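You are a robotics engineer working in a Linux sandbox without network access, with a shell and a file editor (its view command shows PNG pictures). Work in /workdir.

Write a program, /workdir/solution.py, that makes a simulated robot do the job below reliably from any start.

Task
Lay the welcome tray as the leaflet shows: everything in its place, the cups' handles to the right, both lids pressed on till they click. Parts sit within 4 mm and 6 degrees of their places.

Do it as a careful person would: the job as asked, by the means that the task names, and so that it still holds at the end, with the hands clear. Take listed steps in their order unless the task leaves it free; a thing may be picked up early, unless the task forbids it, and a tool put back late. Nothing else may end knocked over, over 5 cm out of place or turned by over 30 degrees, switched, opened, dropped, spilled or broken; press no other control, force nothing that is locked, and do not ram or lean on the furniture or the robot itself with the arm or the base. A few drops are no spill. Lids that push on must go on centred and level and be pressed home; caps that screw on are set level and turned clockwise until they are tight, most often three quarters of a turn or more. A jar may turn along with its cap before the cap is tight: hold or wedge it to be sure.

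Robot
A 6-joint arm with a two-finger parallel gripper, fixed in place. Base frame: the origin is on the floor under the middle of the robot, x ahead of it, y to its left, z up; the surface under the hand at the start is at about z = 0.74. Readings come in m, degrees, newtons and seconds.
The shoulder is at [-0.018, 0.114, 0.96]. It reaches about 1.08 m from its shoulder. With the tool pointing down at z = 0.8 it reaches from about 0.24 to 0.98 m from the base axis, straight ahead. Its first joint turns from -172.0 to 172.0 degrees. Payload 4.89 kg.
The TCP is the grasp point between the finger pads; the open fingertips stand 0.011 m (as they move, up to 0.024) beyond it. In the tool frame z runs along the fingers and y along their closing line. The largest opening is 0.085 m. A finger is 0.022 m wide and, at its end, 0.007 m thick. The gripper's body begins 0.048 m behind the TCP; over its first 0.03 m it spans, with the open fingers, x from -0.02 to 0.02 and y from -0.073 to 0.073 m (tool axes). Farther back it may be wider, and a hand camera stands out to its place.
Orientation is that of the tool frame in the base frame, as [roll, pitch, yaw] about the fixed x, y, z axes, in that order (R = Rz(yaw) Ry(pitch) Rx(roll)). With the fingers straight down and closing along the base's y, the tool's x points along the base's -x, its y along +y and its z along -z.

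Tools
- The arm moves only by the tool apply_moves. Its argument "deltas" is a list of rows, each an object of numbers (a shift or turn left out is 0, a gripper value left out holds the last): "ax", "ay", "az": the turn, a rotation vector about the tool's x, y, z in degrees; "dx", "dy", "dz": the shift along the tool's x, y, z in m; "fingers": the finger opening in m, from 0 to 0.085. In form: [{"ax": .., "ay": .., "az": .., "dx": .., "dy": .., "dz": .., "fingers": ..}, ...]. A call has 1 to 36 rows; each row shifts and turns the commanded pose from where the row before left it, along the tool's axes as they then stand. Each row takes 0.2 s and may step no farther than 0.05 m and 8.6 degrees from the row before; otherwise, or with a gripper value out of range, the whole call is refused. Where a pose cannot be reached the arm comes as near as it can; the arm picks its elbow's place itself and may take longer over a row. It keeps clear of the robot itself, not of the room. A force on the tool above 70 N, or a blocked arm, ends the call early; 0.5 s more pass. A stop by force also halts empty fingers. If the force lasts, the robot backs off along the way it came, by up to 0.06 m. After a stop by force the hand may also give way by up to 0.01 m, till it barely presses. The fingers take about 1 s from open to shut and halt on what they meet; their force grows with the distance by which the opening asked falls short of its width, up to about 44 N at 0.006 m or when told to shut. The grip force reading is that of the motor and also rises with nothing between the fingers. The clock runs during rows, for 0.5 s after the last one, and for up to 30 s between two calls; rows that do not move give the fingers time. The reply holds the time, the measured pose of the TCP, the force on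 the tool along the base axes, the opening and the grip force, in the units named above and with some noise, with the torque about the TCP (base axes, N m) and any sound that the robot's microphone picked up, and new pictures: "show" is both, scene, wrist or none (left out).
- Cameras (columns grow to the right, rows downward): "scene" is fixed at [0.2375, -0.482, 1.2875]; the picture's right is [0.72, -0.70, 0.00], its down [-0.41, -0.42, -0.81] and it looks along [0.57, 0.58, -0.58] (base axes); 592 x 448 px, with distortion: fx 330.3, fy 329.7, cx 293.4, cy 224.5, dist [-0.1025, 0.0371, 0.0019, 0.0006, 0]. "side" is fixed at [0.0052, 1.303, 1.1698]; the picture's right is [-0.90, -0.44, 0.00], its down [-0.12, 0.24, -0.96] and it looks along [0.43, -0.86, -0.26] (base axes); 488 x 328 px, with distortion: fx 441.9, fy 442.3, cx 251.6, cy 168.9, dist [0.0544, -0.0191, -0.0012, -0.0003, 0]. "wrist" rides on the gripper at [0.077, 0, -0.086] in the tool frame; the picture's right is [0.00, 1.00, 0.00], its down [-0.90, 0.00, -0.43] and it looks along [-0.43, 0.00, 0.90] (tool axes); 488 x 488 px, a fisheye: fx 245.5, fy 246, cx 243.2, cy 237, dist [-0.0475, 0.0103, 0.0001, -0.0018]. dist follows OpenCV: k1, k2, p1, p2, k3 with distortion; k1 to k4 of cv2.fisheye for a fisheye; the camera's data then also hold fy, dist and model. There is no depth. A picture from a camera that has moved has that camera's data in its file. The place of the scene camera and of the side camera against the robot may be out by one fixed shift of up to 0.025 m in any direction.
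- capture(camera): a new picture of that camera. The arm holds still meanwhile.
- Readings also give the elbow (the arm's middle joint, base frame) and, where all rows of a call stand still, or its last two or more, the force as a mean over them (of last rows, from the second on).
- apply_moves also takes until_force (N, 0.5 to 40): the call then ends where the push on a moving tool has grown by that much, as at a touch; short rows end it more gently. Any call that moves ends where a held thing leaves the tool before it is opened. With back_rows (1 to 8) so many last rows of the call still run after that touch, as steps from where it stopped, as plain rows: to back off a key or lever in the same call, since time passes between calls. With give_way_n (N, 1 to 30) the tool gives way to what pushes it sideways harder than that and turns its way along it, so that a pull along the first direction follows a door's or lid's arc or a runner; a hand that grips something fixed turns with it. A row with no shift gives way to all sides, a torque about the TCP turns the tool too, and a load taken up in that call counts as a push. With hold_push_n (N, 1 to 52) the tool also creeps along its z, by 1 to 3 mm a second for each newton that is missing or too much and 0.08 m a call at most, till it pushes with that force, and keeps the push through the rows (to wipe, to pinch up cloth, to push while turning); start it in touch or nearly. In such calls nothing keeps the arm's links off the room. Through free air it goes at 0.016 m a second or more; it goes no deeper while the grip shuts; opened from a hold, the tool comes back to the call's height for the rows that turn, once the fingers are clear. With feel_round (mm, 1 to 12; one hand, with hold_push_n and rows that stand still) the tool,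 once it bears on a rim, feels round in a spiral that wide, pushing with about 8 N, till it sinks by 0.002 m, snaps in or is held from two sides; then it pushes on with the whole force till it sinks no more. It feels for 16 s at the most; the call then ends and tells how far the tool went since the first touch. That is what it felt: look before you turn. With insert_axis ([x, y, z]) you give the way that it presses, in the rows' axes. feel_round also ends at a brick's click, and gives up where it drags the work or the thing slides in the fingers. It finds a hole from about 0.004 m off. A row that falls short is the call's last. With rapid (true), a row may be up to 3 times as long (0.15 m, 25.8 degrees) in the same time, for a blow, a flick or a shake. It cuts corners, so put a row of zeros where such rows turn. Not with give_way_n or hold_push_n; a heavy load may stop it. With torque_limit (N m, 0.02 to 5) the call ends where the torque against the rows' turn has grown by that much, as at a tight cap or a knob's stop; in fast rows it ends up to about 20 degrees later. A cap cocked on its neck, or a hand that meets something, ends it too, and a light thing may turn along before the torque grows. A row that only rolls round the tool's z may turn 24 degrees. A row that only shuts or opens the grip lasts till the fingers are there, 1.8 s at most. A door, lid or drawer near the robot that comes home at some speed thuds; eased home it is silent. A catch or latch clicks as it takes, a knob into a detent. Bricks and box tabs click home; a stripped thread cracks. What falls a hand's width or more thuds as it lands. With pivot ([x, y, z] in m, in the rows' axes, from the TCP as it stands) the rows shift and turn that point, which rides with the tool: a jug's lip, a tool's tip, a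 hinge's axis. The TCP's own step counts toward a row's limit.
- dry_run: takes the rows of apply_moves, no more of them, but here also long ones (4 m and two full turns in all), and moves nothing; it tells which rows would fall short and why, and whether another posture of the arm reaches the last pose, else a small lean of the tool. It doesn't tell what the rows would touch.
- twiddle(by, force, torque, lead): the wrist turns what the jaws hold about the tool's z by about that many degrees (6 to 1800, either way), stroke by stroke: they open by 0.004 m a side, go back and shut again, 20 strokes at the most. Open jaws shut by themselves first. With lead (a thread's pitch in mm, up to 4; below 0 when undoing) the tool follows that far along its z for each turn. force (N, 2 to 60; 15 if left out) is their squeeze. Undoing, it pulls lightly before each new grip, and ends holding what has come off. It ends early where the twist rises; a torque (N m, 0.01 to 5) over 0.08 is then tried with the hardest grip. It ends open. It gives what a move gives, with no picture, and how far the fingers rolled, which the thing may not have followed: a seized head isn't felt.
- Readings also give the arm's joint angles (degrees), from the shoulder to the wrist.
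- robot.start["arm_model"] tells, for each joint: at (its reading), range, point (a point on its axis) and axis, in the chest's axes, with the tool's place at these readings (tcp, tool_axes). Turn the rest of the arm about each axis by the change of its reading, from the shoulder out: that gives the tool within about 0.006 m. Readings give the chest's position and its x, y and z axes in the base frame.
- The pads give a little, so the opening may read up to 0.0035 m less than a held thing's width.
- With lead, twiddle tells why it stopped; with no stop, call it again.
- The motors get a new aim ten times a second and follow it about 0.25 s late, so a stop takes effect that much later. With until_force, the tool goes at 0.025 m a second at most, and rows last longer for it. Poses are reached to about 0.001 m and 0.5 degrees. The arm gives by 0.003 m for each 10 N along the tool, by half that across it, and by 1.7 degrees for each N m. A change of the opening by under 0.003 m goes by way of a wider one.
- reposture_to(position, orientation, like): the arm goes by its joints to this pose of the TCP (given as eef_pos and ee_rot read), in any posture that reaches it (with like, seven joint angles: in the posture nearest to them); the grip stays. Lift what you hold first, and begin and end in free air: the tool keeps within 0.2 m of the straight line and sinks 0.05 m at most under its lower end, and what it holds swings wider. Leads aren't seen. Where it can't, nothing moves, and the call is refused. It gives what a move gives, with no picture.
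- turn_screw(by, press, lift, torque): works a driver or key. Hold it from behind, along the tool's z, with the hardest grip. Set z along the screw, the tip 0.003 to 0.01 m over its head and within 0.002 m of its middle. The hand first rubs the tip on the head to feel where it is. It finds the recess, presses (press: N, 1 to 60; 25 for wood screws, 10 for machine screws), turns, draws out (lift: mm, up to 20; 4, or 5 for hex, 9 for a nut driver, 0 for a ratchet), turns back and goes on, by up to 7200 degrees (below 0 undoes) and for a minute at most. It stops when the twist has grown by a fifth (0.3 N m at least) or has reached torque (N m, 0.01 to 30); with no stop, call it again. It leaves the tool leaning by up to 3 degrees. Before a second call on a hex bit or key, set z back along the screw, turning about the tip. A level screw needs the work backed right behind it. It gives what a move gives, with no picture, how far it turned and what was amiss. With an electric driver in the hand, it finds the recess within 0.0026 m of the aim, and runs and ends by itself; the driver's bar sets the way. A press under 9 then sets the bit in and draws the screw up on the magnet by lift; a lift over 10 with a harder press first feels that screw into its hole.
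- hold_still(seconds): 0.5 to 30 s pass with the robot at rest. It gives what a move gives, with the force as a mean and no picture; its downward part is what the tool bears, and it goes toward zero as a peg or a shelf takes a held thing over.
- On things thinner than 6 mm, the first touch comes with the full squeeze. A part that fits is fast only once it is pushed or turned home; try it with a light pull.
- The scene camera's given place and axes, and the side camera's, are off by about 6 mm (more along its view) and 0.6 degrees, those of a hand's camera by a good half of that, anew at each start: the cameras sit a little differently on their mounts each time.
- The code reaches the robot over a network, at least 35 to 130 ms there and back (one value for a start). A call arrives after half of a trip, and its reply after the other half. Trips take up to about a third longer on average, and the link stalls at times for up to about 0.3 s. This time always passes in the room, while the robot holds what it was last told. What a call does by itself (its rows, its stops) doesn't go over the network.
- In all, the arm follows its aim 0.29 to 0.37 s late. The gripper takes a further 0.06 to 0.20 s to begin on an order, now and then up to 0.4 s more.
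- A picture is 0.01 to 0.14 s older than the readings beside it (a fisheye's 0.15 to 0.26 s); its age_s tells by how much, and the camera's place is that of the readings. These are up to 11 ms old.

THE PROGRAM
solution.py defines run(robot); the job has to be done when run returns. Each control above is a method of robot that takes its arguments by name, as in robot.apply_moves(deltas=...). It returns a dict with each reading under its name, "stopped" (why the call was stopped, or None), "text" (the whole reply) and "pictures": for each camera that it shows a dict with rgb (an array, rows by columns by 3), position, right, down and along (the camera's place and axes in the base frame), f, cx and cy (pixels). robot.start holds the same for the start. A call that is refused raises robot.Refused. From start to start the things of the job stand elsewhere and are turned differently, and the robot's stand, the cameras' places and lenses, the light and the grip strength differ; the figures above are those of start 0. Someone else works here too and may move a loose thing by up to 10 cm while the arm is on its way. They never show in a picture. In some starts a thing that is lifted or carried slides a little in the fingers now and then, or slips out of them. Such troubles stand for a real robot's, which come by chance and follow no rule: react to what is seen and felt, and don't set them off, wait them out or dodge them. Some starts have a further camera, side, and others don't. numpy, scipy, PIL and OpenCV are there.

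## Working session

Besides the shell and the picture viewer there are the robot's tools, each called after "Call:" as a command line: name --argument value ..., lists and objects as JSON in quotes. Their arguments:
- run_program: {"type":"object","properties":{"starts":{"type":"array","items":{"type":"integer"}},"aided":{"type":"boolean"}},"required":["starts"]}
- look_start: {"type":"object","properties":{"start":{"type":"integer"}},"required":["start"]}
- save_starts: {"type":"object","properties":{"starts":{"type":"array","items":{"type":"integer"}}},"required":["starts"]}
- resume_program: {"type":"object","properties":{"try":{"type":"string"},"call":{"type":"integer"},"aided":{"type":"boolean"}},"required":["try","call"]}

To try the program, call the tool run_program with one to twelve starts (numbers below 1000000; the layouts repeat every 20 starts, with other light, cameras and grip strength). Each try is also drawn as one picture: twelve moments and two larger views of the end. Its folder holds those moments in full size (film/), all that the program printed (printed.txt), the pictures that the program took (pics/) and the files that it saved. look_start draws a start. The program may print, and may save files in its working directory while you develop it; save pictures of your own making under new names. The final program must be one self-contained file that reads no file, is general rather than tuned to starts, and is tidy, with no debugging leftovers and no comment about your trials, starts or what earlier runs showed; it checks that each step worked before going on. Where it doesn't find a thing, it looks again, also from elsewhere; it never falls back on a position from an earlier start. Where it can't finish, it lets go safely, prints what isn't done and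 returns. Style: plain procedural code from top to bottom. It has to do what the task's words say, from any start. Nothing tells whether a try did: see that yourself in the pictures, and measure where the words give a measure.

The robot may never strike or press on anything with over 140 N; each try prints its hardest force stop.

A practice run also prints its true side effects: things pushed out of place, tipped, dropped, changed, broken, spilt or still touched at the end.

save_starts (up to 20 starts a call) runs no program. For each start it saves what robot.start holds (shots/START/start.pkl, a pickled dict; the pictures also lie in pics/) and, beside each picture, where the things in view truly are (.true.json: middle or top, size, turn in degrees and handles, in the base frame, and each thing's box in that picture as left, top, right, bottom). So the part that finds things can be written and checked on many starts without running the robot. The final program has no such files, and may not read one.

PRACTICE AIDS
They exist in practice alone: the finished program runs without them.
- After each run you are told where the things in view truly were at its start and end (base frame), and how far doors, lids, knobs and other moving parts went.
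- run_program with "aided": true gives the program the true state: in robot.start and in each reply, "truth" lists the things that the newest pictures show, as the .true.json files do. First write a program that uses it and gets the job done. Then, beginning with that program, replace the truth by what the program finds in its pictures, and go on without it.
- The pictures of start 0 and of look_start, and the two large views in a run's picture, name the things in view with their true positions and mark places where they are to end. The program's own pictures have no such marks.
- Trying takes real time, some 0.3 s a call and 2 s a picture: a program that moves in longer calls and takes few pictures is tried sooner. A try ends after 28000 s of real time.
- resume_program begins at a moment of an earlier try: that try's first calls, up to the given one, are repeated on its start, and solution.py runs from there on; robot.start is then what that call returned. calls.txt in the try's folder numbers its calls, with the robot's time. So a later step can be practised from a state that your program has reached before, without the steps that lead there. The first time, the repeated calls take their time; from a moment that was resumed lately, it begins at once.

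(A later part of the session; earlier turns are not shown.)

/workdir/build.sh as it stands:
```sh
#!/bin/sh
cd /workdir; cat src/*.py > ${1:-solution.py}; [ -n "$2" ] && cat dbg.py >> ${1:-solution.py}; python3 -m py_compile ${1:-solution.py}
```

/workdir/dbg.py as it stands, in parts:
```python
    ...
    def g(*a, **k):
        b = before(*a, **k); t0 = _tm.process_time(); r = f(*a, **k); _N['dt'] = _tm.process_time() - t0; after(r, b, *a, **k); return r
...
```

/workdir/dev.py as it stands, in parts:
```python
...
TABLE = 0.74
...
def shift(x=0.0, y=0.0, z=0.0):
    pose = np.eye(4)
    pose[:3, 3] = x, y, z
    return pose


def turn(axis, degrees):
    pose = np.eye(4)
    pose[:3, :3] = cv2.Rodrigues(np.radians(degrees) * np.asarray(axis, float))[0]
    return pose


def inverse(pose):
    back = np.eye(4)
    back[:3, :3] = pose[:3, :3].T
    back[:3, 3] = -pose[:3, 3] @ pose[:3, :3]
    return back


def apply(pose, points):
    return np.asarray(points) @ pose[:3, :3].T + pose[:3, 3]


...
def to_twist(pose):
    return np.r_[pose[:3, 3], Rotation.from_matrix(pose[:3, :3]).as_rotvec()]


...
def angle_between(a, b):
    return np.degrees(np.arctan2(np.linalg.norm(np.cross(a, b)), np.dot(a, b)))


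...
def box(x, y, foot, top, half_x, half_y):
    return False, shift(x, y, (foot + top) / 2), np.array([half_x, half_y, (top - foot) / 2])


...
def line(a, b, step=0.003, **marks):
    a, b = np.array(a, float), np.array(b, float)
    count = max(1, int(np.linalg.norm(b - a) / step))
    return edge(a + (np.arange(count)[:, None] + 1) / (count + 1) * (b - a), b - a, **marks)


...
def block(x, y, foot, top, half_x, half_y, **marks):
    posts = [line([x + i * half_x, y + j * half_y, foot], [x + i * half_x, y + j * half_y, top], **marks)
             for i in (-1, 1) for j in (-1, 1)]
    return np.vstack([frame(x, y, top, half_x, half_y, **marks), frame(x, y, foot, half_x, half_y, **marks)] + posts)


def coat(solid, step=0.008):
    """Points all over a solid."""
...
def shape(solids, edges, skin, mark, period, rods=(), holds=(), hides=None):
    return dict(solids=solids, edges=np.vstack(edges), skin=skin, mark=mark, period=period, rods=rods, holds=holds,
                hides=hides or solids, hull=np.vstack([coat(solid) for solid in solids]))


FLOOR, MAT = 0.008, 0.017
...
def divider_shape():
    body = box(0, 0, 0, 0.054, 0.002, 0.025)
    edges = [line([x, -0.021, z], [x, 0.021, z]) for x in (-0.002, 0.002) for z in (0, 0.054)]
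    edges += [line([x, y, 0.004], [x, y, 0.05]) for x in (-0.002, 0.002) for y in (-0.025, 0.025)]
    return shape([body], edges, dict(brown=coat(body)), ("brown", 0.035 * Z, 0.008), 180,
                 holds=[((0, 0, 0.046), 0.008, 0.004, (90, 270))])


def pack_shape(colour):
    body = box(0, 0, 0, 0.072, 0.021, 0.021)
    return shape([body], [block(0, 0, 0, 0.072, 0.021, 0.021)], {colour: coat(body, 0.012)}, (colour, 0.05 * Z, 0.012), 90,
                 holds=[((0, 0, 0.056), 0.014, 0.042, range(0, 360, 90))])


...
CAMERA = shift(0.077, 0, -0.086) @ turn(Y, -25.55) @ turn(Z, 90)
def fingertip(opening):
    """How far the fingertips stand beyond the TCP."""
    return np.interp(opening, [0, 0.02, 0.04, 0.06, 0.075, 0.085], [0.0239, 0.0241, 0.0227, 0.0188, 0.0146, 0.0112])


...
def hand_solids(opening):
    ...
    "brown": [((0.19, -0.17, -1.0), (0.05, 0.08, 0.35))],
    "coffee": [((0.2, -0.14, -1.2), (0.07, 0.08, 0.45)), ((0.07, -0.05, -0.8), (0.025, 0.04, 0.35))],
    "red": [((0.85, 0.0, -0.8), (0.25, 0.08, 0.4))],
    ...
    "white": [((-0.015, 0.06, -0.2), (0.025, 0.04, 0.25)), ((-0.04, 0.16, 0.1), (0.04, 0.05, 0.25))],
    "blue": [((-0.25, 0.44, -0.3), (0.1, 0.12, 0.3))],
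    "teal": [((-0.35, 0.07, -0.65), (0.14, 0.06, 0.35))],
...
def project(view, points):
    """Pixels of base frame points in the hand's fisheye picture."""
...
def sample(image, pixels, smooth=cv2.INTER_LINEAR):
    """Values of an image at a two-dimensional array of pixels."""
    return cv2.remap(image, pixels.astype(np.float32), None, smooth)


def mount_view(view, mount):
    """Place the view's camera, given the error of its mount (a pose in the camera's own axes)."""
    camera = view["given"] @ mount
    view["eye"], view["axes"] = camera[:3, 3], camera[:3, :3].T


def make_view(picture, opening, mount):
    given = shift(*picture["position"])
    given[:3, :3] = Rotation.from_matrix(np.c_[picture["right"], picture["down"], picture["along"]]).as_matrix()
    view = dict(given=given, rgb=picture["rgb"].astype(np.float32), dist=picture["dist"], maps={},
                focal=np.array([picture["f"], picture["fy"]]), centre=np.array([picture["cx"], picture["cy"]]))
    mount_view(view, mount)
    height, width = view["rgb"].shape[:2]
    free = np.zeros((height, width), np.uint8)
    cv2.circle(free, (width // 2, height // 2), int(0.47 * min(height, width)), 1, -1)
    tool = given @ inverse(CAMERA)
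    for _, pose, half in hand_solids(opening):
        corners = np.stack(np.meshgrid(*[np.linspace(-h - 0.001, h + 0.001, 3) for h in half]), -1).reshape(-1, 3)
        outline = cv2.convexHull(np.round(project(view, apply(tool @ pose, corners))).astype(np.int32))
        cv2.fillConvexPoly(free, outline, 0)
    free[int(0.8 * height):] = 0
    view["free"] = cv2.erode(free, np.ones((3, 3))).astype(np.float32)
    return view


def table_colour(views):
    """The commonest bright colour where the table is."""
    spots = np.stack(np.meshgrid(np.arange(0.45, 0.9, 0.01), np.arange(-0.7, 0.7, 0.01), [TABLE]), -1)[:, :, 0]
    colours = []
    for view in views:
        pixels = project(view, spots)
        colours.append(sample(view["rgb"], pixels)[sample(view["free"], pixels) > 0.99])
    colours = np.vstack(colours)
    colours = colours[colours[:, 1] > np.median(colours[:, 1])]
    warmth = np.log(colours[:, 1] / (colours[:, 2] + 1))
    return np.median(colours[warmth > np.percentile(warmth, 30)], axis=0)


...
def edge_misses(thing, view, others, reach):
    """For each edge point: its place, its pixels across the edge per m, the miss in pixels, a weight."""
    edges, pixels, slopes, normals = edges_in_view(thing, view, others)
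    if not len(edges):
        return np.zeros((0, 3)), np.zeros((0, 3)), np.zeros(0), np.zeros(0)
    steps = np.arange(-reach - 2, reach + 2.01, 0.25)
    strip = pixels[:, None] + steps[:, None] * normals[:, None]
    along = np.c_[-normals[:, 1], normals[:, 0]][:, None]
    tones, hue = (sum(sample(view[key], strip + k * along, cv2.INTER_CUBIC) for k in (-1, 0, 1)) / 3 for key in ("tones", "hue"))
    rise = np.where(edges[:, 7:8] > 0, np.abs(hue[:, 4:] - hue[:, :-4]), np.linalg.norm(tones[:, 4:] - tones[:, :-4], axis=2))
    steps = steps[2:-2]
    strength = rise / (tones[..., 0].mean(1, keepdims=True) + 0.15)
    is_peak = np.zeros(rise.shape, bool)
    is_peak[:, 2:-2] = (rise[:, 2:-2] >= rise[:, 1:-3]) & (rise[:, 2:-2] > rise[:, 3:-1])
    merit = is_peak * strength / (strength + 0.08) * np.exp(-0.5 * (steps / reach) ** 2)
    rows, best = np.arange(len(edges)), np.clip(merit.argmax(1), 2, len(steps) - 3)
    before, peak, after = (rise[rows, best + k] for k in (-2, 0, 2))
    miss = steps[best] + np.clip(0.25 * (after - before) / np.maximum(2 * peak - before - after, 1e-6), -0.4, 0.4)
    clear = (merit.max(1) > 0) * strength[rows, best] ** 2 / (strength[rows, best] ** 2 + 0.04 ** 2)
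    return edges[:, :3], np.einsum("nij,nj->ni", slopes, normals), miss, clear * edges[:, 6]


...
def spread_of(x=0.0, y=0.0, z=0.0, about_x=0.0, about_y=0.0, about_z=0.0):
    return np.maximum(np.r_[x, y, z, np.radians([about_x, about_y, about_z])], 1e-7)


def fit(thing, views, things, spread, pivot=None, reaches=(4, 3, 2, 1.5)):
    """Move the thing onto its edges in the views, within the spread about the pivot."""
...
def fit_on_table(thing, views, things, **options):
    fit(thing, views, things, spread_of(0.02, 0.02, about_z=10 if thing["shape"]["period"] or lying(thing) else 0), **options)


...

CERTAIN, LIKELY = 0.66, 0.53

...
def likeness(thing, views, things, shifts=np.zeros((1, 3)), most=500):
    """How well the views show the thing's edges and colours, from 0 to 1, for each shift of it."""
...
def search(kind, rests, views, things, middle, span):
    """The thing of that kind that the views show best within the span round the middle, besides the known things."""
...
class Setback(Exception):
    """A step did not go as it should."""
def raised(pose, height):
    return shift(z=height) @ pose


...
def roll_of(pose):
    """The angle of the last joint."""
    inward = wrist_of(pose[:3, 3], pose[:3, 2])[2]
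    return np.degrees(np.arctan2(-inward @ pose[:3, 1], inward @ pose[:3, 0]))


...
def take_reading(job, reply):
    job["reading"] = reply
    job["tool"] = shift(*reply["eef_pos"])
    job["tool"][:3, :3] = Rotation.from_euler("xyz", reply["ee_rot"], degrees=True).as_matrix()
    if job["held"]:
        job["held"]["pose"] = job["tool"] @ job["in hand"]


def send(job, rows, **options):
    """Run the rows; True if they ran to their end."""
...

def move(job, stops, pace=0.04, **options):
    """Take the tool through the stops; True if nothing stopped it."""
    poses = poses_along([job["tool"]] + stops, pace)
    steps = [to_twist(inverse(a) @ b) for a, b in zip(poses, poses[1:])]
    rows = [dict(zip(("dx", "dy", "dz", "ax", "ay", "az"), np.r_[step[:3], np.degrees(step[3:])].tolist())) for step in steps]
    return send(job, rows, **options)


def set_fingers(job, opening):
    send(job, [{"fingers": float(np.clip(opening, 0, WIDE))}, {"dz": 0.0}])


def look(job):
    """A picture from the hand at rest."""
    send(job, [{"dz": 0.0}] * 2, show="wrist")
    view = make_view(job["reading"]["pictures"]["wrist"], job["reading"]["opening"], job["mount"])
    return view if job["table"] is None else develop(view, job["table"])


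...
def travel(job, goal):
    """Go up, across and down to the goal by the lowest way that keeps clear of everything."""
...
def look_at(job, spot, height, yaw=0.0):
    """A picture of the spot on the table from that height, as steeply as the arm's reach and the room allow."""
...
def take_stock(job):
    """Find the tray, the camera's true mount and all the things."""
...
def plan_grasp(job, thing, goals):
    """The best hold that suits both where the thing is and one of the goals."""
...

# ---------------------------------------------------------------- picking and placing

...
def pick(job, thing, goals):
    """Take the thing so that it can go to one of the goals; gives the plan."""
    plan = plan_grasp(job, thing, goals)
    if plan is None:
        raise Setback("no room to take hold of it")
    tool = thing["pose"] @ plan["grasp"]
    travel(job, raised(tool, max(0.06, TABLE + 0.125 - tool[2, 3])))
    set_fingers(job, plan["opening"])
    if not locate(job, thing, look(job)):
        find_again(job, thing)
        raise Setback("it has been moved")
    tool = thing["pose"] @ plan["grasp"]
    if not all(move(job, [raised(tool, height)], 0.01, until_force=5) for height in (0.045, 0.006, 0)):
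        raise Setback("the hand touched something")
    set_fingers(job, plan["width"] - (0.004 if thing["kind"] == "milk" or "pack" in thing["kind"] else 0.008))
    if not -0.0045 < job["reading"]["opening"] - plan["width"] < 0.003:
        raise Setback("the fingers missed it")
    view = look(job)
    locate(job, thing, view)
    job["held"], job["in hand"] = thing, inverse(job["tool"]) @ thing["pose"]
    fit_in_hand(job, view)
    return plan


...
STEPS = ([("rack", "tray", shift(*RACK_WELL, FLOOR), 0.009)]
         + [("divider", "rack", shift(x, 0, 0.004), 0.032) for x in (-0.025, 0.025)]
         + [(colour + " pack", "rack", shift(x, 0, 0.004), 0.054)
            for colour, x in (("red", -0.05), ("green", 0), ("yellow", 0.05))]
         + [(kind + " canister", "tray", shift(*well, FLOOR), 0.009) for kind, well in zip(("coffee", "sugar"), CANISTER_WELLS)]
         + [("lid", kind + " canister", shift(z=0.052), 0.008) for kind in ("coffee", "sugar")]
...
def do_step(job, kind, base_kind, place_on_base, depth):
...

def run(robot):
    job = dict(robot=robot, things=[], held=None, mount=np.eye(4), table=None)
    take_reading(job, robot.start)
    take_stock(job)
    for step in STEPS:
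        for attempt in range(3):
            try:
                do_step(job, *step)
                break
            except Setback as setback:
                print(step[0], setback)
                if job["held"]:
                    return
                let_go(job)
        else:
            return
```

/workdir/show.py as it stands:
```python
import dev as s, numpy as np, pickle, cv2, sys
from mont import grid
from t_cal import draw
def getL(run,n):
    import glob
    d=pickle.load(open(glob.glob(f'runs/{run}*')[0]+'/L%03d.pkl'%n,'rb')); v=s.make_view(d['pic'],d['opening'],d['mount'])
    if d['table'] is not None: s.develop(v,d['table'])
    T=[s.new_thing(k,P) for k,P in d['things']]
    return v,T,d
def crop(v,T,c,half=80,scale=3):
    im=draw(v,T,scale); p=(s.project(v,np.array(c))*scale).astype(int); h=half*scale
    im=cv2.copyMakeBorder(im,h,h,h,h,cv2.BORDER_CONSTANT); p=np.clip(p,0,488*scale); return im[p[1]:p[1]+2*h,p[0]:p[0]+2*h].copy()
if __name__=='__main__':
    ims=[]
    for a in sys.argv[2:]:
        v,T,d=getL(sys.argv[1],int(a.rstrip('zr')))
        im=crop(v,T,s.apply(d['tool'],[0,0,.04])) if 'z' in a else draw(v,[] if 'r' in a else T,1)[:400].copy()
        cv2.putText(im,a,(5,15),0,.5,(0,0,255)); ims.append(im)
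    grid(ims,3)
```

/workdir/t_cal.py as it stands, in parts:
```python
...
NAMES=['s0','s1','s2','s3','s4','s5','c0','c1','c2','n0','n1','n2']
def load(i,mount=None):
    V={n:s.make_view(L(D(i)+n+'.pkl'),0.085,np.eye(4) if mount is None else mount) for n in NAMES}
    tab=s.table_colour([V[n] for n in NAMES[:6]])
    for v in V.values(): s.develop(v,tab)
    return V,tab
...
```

```bash
cd /workdir && export OMP_NUM_THREADS=1 OPENBLAS_NUM_THREADS=1 && python3 - <<'E'
import re
p='src/c_vision.py'; t=open(p).read()
a=t.index('def make_view'); b=t.index('def table_colour')
t=t[:a]+'''def make_view(picture, tool, opening, mount):
    """The hand camera's picture with its place, and a mask of the pixels that the hand leaves free."""
    view = dict(given=tool @ CAMERA, rgb=picture["rgb"].astype(np.float32), dist=picture["dist"], maps={},
                focal=np.array([picture["f"], picture["fy"]]), centre=np.array([picture["cx"], picture["cy"]]))
    mount_view(view, mount)
    height, width = view["rgb"].shape[:2]
    free = np.zeros((height, width), np.uint8)
    cv2.circle(free, (width // 2, height // 2), int(0.47 * min(height, width)), 1, -1)
    for _, pose, half in hand_solids(opening):
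        corners = np.stack(np.meshgrid(*[np.linspace(-h, h, 3) for h in half]), -1).reshape(-1, 3)
        outline = cv2.convexHull(np.round(project(view, apply(tool @ pose, corners))).astype(np.int32))
        cv2.fillConvexPoly(free, outline, 0)
    free[int(0.8 * height):] = 0
    view["free"] = cv2.erode(free, np.ones((3, 3))).astype(np.float32)
    return view


'''+t[b:]
t=t.replace('''"blue": [((-0.25, 0.44, -0.3), (0.1, 0.12, 0.3))],''','''"blue": [((-0.25, 0.44, -0.3), (0.1, 0.12, 0.3)), ((-0.55, 0.66, -0.5), (0.15, 0.12, 0.3))],''')
t=t.replace('''"coffee": [((0.2, -0.14, -1.2), (0.07, 0.08, 0.45)), ((0.07, -0.05, -0.8), (0.025, 0.04, 0.35))],''','''"coffee": [((0.2, -0.14, -1.2), (0.07, 0.08, 0.45)), ((0.07, -0.05, -0.8), (0.025, 0.04, 0.35)),
               ((0.33, -0.22, -1.5), (0.05, 0.07, 0.4))],''')
t=t.replace('''    merit = is_peak * strength''','''    merit = is_peak * sample(view["free"], strip)[:, 2:-2] * strength''')
open(p,'w').write(t)
p='src/e_arm.py'; t=open(p).read()
t=t.replace('''make_view(job["reading"]["pictures"]["wrist"], job["reading"]["opening"], job["mount"])''','''make_view(job["reading"]["pictures"]["wrist"], job["tool"], job["reading"]["opening"], job["mount"])''')
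open(p,'w').write(t)
p='src/b_models.py'; t=open(p).read()
t=t.replace('''    return shape([body], edges, dict(brown=coat(body)), ("brown", 0.035 * Z, 0.008), 180,
                 holds=[((0, 0, 0.046), 0.008, 0.004, (90, 270))])''','''    corners = [(np.array([-0.002, y, z]), np.array([0.002, y, z]), 0.004) for y in (-0.021, 0.021) for z in (0.004, 0.05)]
    cross = [box(0, 0, 0.004, 0.05, 0.002, 0.025), box(0, 0, 0, 0.054, 0.002, 0.021)]
    return shape([body], edges, dict(brown=coat(body)), ("brown", 0.035 * Z, 0.008), 180, corners,
                 [((0, 0, 0.046), 0.008, 0.004, (90, 270))], cross)''')
open(p,'w').write(t)
p='show.py'; t=open(p).read()
t=t.replace("s.make_view(d['pic'],d['opening'],d['mount'])","s.make_view(d['pic'],d['tool'],d['opening'],d['mount'])")
t=t.replace("glob.glob(f'runs/{run}*')[0]","(glob.glob(f'runs/{run.split(\":\")[0]}_start{run.split(\":\")[1]}') if ':' in run else glob.glob(f'runs/{run}*'))[0]")
open(p,'w').write(t)
p='t_cal.py'; t=open(p).read()
t=t.replace("def load(i","def mkview(p,opening,mount):\n    g=s.shift(*p['position']); g[:3,:3]=s.Rotation.from_matrix(np.c_[p['right'],p['down'],p['along']]).as_matrix()\n    return s.make_view(p,g@s.inverse(s.CAMERA),opening,mount)\ndef load(i").replace("V={n:s.make_view(","V={n:mkview(")
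open(p,'w').write(t)
E
./build.sh dev.py; cat > t14.py <<'E'
from show import *
def tw(a,b,tool):
    # foot shift & rotation in tool axes
    d=(b-a)[:3,3]@tool[:3,:3]; r=s.Rotation.from_matrix(b[:3,:3]@a[:3,:3].T).as_rotvec()@tool[:3,:3]
    return '%s %s'%((d*1000).round(1),np.degrees(r).round(1))
def free(t,v,T,d,reaches=(3,2,1.5)):
    pads=d['tool']@s.shift(z=s.fingertip(d['opening'])-.008)
    s.fit(t,[v],T,s.spread_of(.003,.0005,.003,1,6,2),pads,reaches)
for n in (13,21,25,29,33,37,41,45,49,53):
    v0,T0,d0=getL('012',n-1); v,T,d=getL('012',n); v2,T2,d2=getL('012',n+1); i=d2['held'][0]; t=T[i]
    t['pose']=T0[i]['pose']
    if t['kind']!='divider':
        s.fit_on_table(t,[v0],T,reaches=(5,3,2,1.5)); p0=t['pose']
    else: p0=t['pose']
    s.fit(t,[v],T,s.spread_of(.002,.002,about_z=3),reaches=(5,3,2,1.5)); p=t['pose']; l=s.likeness(t,[v],T)[0]
    free(t,v,T,d); print(t['kind'],'close',tw(p0,p,d['tool']),'%.2f'%l,'| free',tw(p,t['pose'],d['tool']),end=' | ')
    t2=T2[i]; p2=t2['pose']=d2['tool']@s.inverse(d['tool'])@p; l0=s.likeness(t2,[v2],T2)[0]; free(t2,v2,T2,d2); print('hover',tw(p2,t2['pose'],d2['tool']),'%.2f %.2f'%(l0,s.likeness(t2,[v2],T2)[0]))
E
python3 t14.py
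```

```text
rack close [-0.3  2.   0. ] [0.  0.  0.3] 0.64 | free [-0.2 -0.2  0.6] [ 0.2 -0.1 -0.1] | hover [-0.1 -0.1  0.4] [ 0.1 -0.1 -0.1] 0.66 0.66
divider close [ 0.1  0.4 -0. ] [ 0.  -0.  -0.4] 0.61 | free [ 0.3  0.  -0.4] [ 0.1  0.3 -0.2] | hover [-2.   0.2  0.8] [-0.2 -1.5  0.1] 0.61 0.59
divider close [ 0.1 -0.1  0. ] [-0.   0.   0.9] 0.68 | free [ 0.9 -0.5  0.2] [0.5 0.2 0.6] | hover [-1.5  0.3  0.2] [ 0.  -1.  -0.3] 0.56 0.56
red pack close [-0.2  0.2  0. ] [ 0.   0.  -0.2] 0.89 | free [-1.2  0.6  1.6] [-0.   0.   0.3] | hover [-0.6  0.2  1.4] [0.3 0.6 0.3] 0.75 0.78
green pack close [-0.2 -0.   0. ] [ 0.  -0.   0.8] 0.83 | free [-0.8  0.5  2.2] [ 0.1  0.7 -0.2] | hover [-0.5  0.2  2. ] [ 0.4  0.8 -0.1] 0.67 0.73
yellow pack close [-0.3 -0.2  0. ] [0.  0.  0.2] 0.90 | free [-1.6  0.6  1.8] [-0.1 -0.6  0. ] | hover [-0.6  0.5  1.5] [ 0.1  0.5 -0. ] 0.92 0.93
coffee canister close [-0.2  0.3 -0. ] [ 0.  0. -0.] 0.79 | free [-0.  -0.1 -0.2] [ 0.1 -0.1  0. ] | hover [-0.2  0.1 -0.3] [-0.1 -0.5 -0. ] 0.77 0.78
sugar canister close [-0.2  0.3 -0. ] [-0. -0. -0.] 0.76 | free [-0.4 -0.  -0. ] [ 0.  -0.4 -0. ] | hover [-0.3 -0.   0. ] [ 0.  -0.4  0. ] 0.71 0.72
lid close [ 0.2  0.3 -0. ] [-0.  0. -0.] 0.69 | free [ 0.7 -0.  -0.8] [-0.1  1.4  0. ] | hover [ 1.4 -0.1 -1.4] [0.1 1.6 0. ] 0.75 0.72
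lid close [-0.1  0.2  0. ] [-0.  0. -0.] 0.66 | free [ 0.4 -0.  -0.5] [-0.2  0.9  0. ] | hover [ 1.4 -0.  -1.6] [-0.   1.9  0. ] 0.72 0.69
```

```bash
cd /workdir && df -h . | tail -1; ls runs/012_start0/pics | head -8; du -sh runs/012_start0/pics runs; python3 - <<'E'
import pickle,cv2,numpy as np
d=pickle.load(open('runs/012_start0/L001.pkl','rb')); print(d['call'])
import glob
for f in sorted(glob.glob('runs/012_start0/pics/*wrist.png'))[:3]:
    print(f,np.abs(cv2.imread(f)[:,:,::-1].astype(int)-d['pic']['rgb']).max())
E
```

```text
/dev/vda        252G  2.0G   80G   3% /
004_wrist.json
004_wrist.png
008_wrist.json
008_wrist.png
012_wrist.json
012_wrist.png
015_wrist.json
015_wrist.png
17M	runs/012_start0/pics
525M	runs
3
runs/012_start0/pics/004_wrist.png 0
runs/012_start0/pics/008_wrist.png 203
runs/012_start0/pics/012_wrist.png 241
```

```bash
cd /workdir && export OMP_NUM_THREADS=1 OPENBLAS_NUM_THREADS=1 && python3 - <<'E'
p='src/b_models.py'; t=open(p).read()
t=t.replace("[block(0, 0, 0, 0.072, 0.021, 0.021)]","[block(0, 0, 0.0003, 0.0717, 0.0206, 0.0206)]")
t=t.replace('''{colour: coat(body, 0.012)}, (colour, 0.05 * Z, 0.012), 90,
                 holds=[((0, 0, 0.056), 0.014, 0.042, range(0, 360, 90))])''','''{colour: coat(body, 0.012)},
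                 (colour, 0.05 * Z, 0.012), 90, holds=[((0, 0, 0.056), 0.014, 0.042, range(0, 360, 90))],
                 hides=[box(0, 0, 0.0003, 0.0717, 0.0206, 0.0206)])''')
open(p,'w').write(t)
E
./build.sh dev.py; python3 t14.py | grep pack
```

```text
red pack close [-0.4  1.   0. ] [ 0.  -0.   0.1] 0.90 | free [-0.1 -0.1  0.1] [ 0.1 -0.   0. ] | hover [ 0.4 -0.3 -0. ] [0.3 0.5 0.2] 0.77 0.79
green pack close [-0.3  0.7  0. ] [ 0.  -0.   0.2] 0.85 | free [-0.  -0.2  0.5] [0.1 0.5 0.4] | hover [ 0.2 -0.3  0.3] [0.3 0.5 0.3] 0.70 0.72
yellow pack close [-0.6  0.4  0. ] [0.  0.  0.5] 0.92 | free [-0.5 -0.1  0.2] [ 0.2 -0.5  0.2] | hover [ 0.4 -0.1 -0.2] [0.1 0.4 0. ] 0.93 0.93
```

```bash
cd /workdir && export OMP_NUM_THREADS=1 OPENBLAS_NUM_THREADS=1 && python3 - <<'E'
p='src/g_handle.py'; t=open(p).read()
a=t.index('# ---------------------------------------------------------------- picking and placing')
t=t[:a]+'''# ---------------------------------------------------------------- keeping track

def locate(job, thing, view):
    """Fit the thing to the view; True if it is there."""
    before = thing["pose"]
    fit_on_table(thing, [view], job["things"], reaches=(6, 4, 3, 2))
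    thing["likeness"] = likeness(thing, [view], job["things"])[0]
    if thing["likeness"] < PRESENT:
        thing["pose"] = before
    return thing["likeness"] >= PRESENT


def find_again(job, thing, views):
    """Search round where the thing last was, in the given views and then in new ones."""
    others = [other for other in job["things"] if other is not thing]
    spot, views = thing["pose"][:2, 3], list(views)
    rests = [shift(z=height) for height in (thing["pose"][2, 3], TABLE, TABLE + MAT)]
    for offset in ((0, 0), (-0.1, 0.1), (0.05, -0.12), None):
        found = search(thing["kind"], rests, views, others, spot, 0.2) if views else dict(likeness=0)
        if found["likeness"] > LIKELY:
            thing["pose"] = found["pose"]
            return
        if offset:
            views += look_at(job, spot + offset, 0.28)
    raise Setback("it was not found")


def fit_in_hand(job, view):
    """Find whether and how the held thing has slid between the pads."""
    thing, things, tool = job["held"], job["things"], job["tool"]
    pads, start = tool @ shift(z=fingertip(job["reading"]["opening"]) - 0.006), thing["pose"]
    slides = np.stack(np.meshgrid(np.arange(-10, 11), [0], np.arange(-4, 17, 2)), -1).reshape(-1, 3) / 1000
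    best, tries = (likeness(thing, [view], things)[0] + 0.03, start), []
    for tilt in range(-18, 19, 3):
        thing["pose"] = pads @ turn(Y, tilt) @ inverse(pads) @ start
        shifts = slides @ tool[:3, :3].T
        scores = likeness(thing, [view], things, shifts) - 3 * np.linalg.norm(slides, axis=1) - 0.002 * abs(tilt)
        tries.append((scores.max(), tilt, shift(*shifts[scores.argmax()]) @ thing["pose"]))
    for _, tilt, thing["pose"] in sorted(tries)[-3:]:
        fit(thing, [view], things, spread_of(0.002, 0.0003, 0.002, 0.5, 3, 1), pads, (3, 2, 1.5))
        cost = 3 * np.linalg.norm((thing["pose"] - start)[:3, 3]) + 0.002 * abs(tilt)
        best = max(best, (likeness(thing, [view], things)[0] - cost, thing["pose"]), key=lambda pair: pair[0])
    thing["pose"], job["in hand"] = best[1], inverse(tool) @ best[1]


# ---------------------------------------------------------------- picking and placing

def lookout(tool, width):
    """Where the hand stands to see what is under the tool pose; beside it for a thin thing."""
    return raised(tool, max(0.06, TABLE + 0.125 - tool[2, 3])) @ shift(y=0.035 if width < 0.01 else 0)


def pick(job, thing, goals):
    """Take the thing so that it can go to one of the goals; gives the plan."""
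    plan = plan_grasp(job, thing, goals)
    if plan is None:
        raise Setback("no room to take hold of it")
    travel(job, lookout(thing["pose"] @ plan["grasp"], plan["width"]))
    set_fingers(job, plan["opening"])
    view = look(job)
    if not locate(job, thing, view):
        find_again(job, thing, [view])
        raise Setback("it has been moved")
    tool = thing["pose"] @ plan["grasp"]
    move(job, [raised(tool, job["tool"][2, 3] - tool[2, 3])], 0.02)
    if not all(move(job, [raised(tool, height)], 0.01, until_force=5) for height in (0.006, 0)):
        raise Setback("the hand touched something")
    set_fingers(job, plan["width"] - (0.004 if thing["kind"] == "milk" or "pack" in thing["kind"] else 0.008))
    if not -0.0045 < job["reading"]["opening"] - plan["width"] < 0.003:
        raise Setback("the fingers missed it")
    fit(thing, [look(job)], job["things"], spread_of(0.002, 0.002, about_z=3 if thing["shape"]["period"] else 0))
    job["held"], job["in hand"] = thing, inverse(job["tool"]) @ thing["pose"]
    return plan


def let_go(job):
    job["held"] = None
    set_fingers(job, job["reading"]["opening"] + 0.01)
    move(job, [raised(job["tool"], max(0.0, TABLE + 0.14 - job["tool"][2, 3]))], 0.02)


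def lower(job, seat, depth):
    """Line up over the seat and go down till the held thing bears; True if it is home."""
    job["heard"] = ""
    for height in (0.009, 0.006, 0.003):
        move(job, [raised(seat, depth + height)], 0.004, until_force=5)
    move(job, [raised(seat, -0.004)], 0.004, until_force=5)
    return is_home(job, seat, depth)


def is_home(job, seat, depth):
    if not job["held"]:
        raise Setback("it slipped out")
    sunk = job["tool"][2, 3] - seat[2, 3] < min(0.6 * depth, 0.012)
    if job["held"]["kind"] != "lid":
        return sunk
    if sunk or job["heard"]:
        move(job, [raised(job["tool"], -0.014)], 0.002, until_force=20)
    return "snap" in job["heard"] or "click" in job["heard"]


def place(job, plan, base, depth):
    """Carry the held thing over its goal on the base, and lower it by the depth of the fit."""
    thing, on_base = job["held"], inverse(base["pose"]) @ plan["goal"]
    travel(job, raised(plan["goal"] @ inverse(job["in hand"]), depth + 0.02))
    for attempt in range(3):
        view = look(job)
        fit_in_hand(job, view)
        fit(base, [view], job["things"], spread_of(0.002, 0.002, about_z=0.5))
        seat = base["pose"] @ on_base @ inverse(job["in hand"])
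        if lower(job, seat, depth):
            break
        if attempt:
            send(job, [{"dz": 0.0}] * 30, hold_push_n=8, feel_round=2 * attempt + 1, insert_axis=(-job["tool"][2, :3]).tolist())
            if is_home(job, seat, depth):
                break
        move(job, [raised(seat, depth + 0.015)], 0.01)
    else:
        raise Setback("it did not go in")
    thing["pose"] = base["pose"] @ on_base
    let_go(job)
    travel(job, lookout(seat, plan["width"]))
    locate(job, thing, look(job))


'''
open(p,'w').write(t)
p='src/d_find.py'; t=open(p).read()
t=t.replace("CERTAIN, LIKELY = 0.66, 0.53","CERTAIN, LIKELY, PRESENT = 0.66, 0.53, 0.45")
open(p,'w').write(t)
p='src/e_arm.py'; t=open(p).read()
t=t.replace('''    if job["held"]:
        job["held"]["pose"] = job["tool"] @ job["in hand"]
''','''    job["heard"] += "".join(line for line in reply["text"].splitlines() if line.startswith("heard"))
    if job["held"]:
        job["held"]["pose"] = job["tool"] @ job["in hand"]
        if reply["opening"] < job["grip"] - 0.0025 or "left" in (reply["stopped"] or ""):
            job["held"] = None
''')
t=t.replace('''def move(job, stops''','''def move(job, stops''')
open(p,'w').write(t)
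p='src/g_handle.py'; t=open(p).read()
t=t.replace('''    job["held"], job["in hand"] = thing, inverse(job["tool"]) @ thing["pose"]
    return plan''','''    job["held"], job["in hand"], job["grip"] = thing, inverse(job["tool"]) @ thing["pose"], job["reading"]["opening"]
    return plan''')
t=t.replace('''        view = look(job)
        fit_in_hand(job, view)''','''        view = look(job)
        if not job["held"]:
            raise Setback("it slipped out")
        fit_in_hand(job, view)''')
open(p,'w').write(t)
p='src/h_run.py'; t=open(p).read()
a=t.index('def run(')
t=t[:a]+'''def run(robot):
    job = dict(robot=robot, things=[], held=None, mount=np.eye(4), table=None, heard="")
    take_reading(job, robot.start)
    take_stock(job)
    for step in STEPS:
        for attempt in range(3):
            try:
                do_step(job, *step)
                break
            except (Setback, StopIteration) as setback:
                print(step[0], setback)
                if job["held"]:
                    return
                let_go(job)
    look_at(job, job["tray"]["pose"][:2, 3], 0.3)
'''
open(p,'w').write(t)
E
cat > dbg.py <<'E'


# ================================================================ development only
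import pickle as _pk, time as _tm, builtins as _bi, traceback as _tb
_N = dict(look=0, call=0)
def _log(*a):
    with open('log.txt', 'a') as f: _bi.print(*a, file=f)
def print(*a):
    _log('!!', *a); _bi.print(*[str(x)[:90] for x in a])
def _mm(v): return np.round(np.asarray(v) * 1000, 1).tolist()
def _tw(a, b):
    t = to_twist(inverse(a) @ b); return '%s %s' % (_mm(t[:3]), np.round(np.degrees(t[3:]), 1).tolist())
def _wrap(name, after, before=lambda *a, **k: None):
    if name not in globals(): return
    f = globals()[name]
    def g(*a, **k):
        b = before(*a, **k); t0 = _tm.process_time(); r = f(*a, **k); _N['dt'] = _tm.process_time() - t0; after(r, b, *a, **k); return r
    globals()[name] = g
def _reading(r, b, job, x):
    _N['call'] += 1
    snd = [l for l in x['text'].split('\n') if l.startswith(('heard', 'felt', 'feel'))]
    st = x['stopped'] or ''
    if st or snd or b != bool(job['held']) or abs(x['opening'] - _N.get('op', 0)) > .001 and x['grasp_force'] > 3:
        _log('    #%d t%.0f' % (_N['call'] - 1, x['clock']), x['eef_pos'], 'F', x['wrist_force'], 'op', x['opening'], x['grasp_force'], '|', 'touch' if 'as much as was asked' in st else st[:200], *snd, 'LOST' if b != bool(job['held']) else '')
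    _N['op'] = x['opening']
_wrap('take_reading', _reading, lambda job, x: bool(job['held']))
_wrap('send', lambda r, b, job, rows, **o: 'feel_round' in o and _log('    FEEL', job['reading']['eef_pos'], job['reading']['text'].split('\n')[-1][:250]))
def _look(v, b, job):
    _N['look'] += 1
    _pk.dump(dict(pic=job['reading']['pictures']['wrist'], opening=job['reading']['opening'], mount=job['mount'], table=job['table'], tool=job['tool'], call=_N['call'] - 1,
                  things=[(t['kind'], t['pose']) for t in job['things']], held=[i for i, t in enumerate(job['things']) if t is job['held']]), open('L%03d.pkl' % _N['look'], 'wb'))
_wrap('look', _look)
_wrap('take_stock', lambda r, b, job: _log('stock #%d' % (_N['call'] - 1), ' '.join('%s%.0f' % (t['kind'][:2], 100 * t.get('likeness', 0)) for t in job['things']), _tw(np.eye(4), job['mount'])))
_wrap('locate', lambda r, b, job, t, v, *a, **k: _log('  L%d locate' % _N['look'], t['kind'], '%.2f' % t['likeness'], _tw(b, t['pose'])), lambda job, t, v, *a, **k: t['pose'])
_wrap('find_again', lambda r, b, job, t, *a, **k: _log('  L%d FOUND' % _N['look'], t['kind'], _tw(b, t['pose']), _mm(t['pose'][:3, 3])), lambda job, t, *a, **k: t['pose'])
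_wrap('fit_in_hand', lambda r, b, job, v, *a: _log('  L%d in hand %.2f>%.2f' % (_N['look'], b[1], likeness(job['held'], [v], job['things'])[0]), '' if b[0] is job['held']['pose'] else 'SLID ' + _tw(b[0], job['held']['pose'])), lambda job, v, *a: (job['held']['pose'], likeness(job['held'], [v], job['things'])[0]))
def _plan(r, b, job, t, goals, *a):
    if r: _log('  plan cost %.1f lean %.0f rolls %.0f %.0f at' % (r['cost'], angle_between((t['pose'] @ r['grasp'])[:3, 2], -Z), roll_of(t['pose'] @ r['grasp']), roll_of(r['goal'] @ r['grasp'])), _mm(r['grasp'][:3, 3]), 'open %.3f' % r['opening'], 'from', _mm(t['pose'][:3, 3]))
_wrap('plan_grasp', _plan)
_wrap('do_step', lambda *a, **k: None, lambda job, *a: _log('STEP', a[0] if isinstance(a[0], (str, int)) else a[0]['kind'], '#%d t%.0f' % (_N['call'] - 1, job['reading']['clock'])))
_wrap('lower', lambda r, b, job, seat, depth: _log('  lower', r, 'off seat', _mm((job['tool'] - seat)[:3, 3])))
_run = run
def run(robot):
    try: _run(robot)
    except Exception: _log(_tb.format_exc()); raise
E
./build.sh dev.py; cat > t15.py <<'E'
from show import *
import time
for n in (13,21,25,29,33,37,41,45,49,53):
    v0,T0,d0=getL('012',n-1); v,T,d=getL('012',n); v2,T2,d2=getL('012',n+1); i=d2['held'][0]; t=T[i]
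    t['pose']=T0[i]['pose']
    s.fit(t,[v],T,s.spread_of(.002,.002,about_z=3)); p=t['pose']
    t2=T2[i]; p2=t2['pose']=d2['tool']@s.inverse(d['tool'])@p; out=[]
    for err in (np.eye(4),s.shift(.003),s.shift(z=-.006),s.shift(-.004,0,-.004)@s.turn(s.Y,7),s.turn(s.Y,-10)):
        pads=d2['tool']@s.shift(z=s.fingertip(d['opening'])-.006)
        t2['pose']=pads@err@s.inverse(pads)@p2; t0=time.time()
        job=dict(held=t2,things=T2,tool=d2['tool'],reading=dict(opening=d2['opening'])); s.fit_in_hand(job,v2)
        dd=(t2['pose']-p2)[:3,3]@d2['tool'][:3,:3]; r=s.Rotation.from_matrix(t2['pose'][:3,:3]@p2[:3,:3].T).as_rotvec()@d2['tool'][:3,:3]
        out.append('%.1f %.1f %.1f'%(dd[0]*1000,dd[2]*1000,np.degrees(r[1])))
    print(t['kind'],' | '.join(out),'%.2fs'%(time.time()-t0))
E
python3 t15.py
```

```text
rack 0.0 -0.0 0.0 | -0.1 0.4 -0.1 | -0.1 0.4 -0.1 | -0.1 0.4 -0.0 | -0.1 0.4 -0.1 0.28s
divider 0.0 -0.0 -0.0 | 3.0 -0.0 -0.0 | -1.7 -1.4 -5.0 | -2.1 -1.0 -5.4 | -4.5 -0.9 -9.0 0.25s
divider -0.0 -0.0 0.0 | 3.0 -0.0 0.0 | 2.3 -5.9 4.3 | 1.5 -3.4 7.0 | -7.6 -2.0 -10.0 0.30s
red pack 0.0 0.0 0.0 | 0.3 0.1 0.5 | 0.4 -0.0 0.5 | 0.3 0.0 0.5 | 0.4 -0.0 0.5 0.18s
green pack -0.0 0.0 0.0 | 0.2 0.3 0.5 | 0.2 0.3 0.5 | 0.2 0.4 0.6 | 0.2 0.3 0.5 0.25s
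yellow pack 0.0 0.0 -0.0 | 0.4 -0.2 0.4 | 0.4 -0.2 0.4 | 0.4 -0.1 0.4 | 0.4 -0.2 0.4 0.20s
coffee canister 0.0 0.0 0.0 | -0.1 -0.3 -0.5 | -0.2 -0.3 -0.5 | -0.2 -0.3 -0.5 | -0.2 -0.3 -0.5 0.23s
sugar canister -0.0 -0.0 -0.0 | -0.4 0.2 -0.3 | -0.4 0.2 -0.3 | -0.4 0.1 -0.3 | -0.5 0.2 -0.4 0.29s
lid -0.0 -0.0 0.0 | 1.1 -1.1 1.5 | 1.0 -1.0 1.4 | 1.2 -1.1 1.7 | 0.9 -1.0 1.1 0.18s
lid 0.0 0.0 0.0 | 0.9 -0.9 1.3 | 0.7 -0.7 0.9 | 1.0 -1.1 1.8 | 0.9 -1.0 1.6 0.17s
```

```bash
cd /workdir && ./build.sh solution.py dbg
```

```text
(no output)
```

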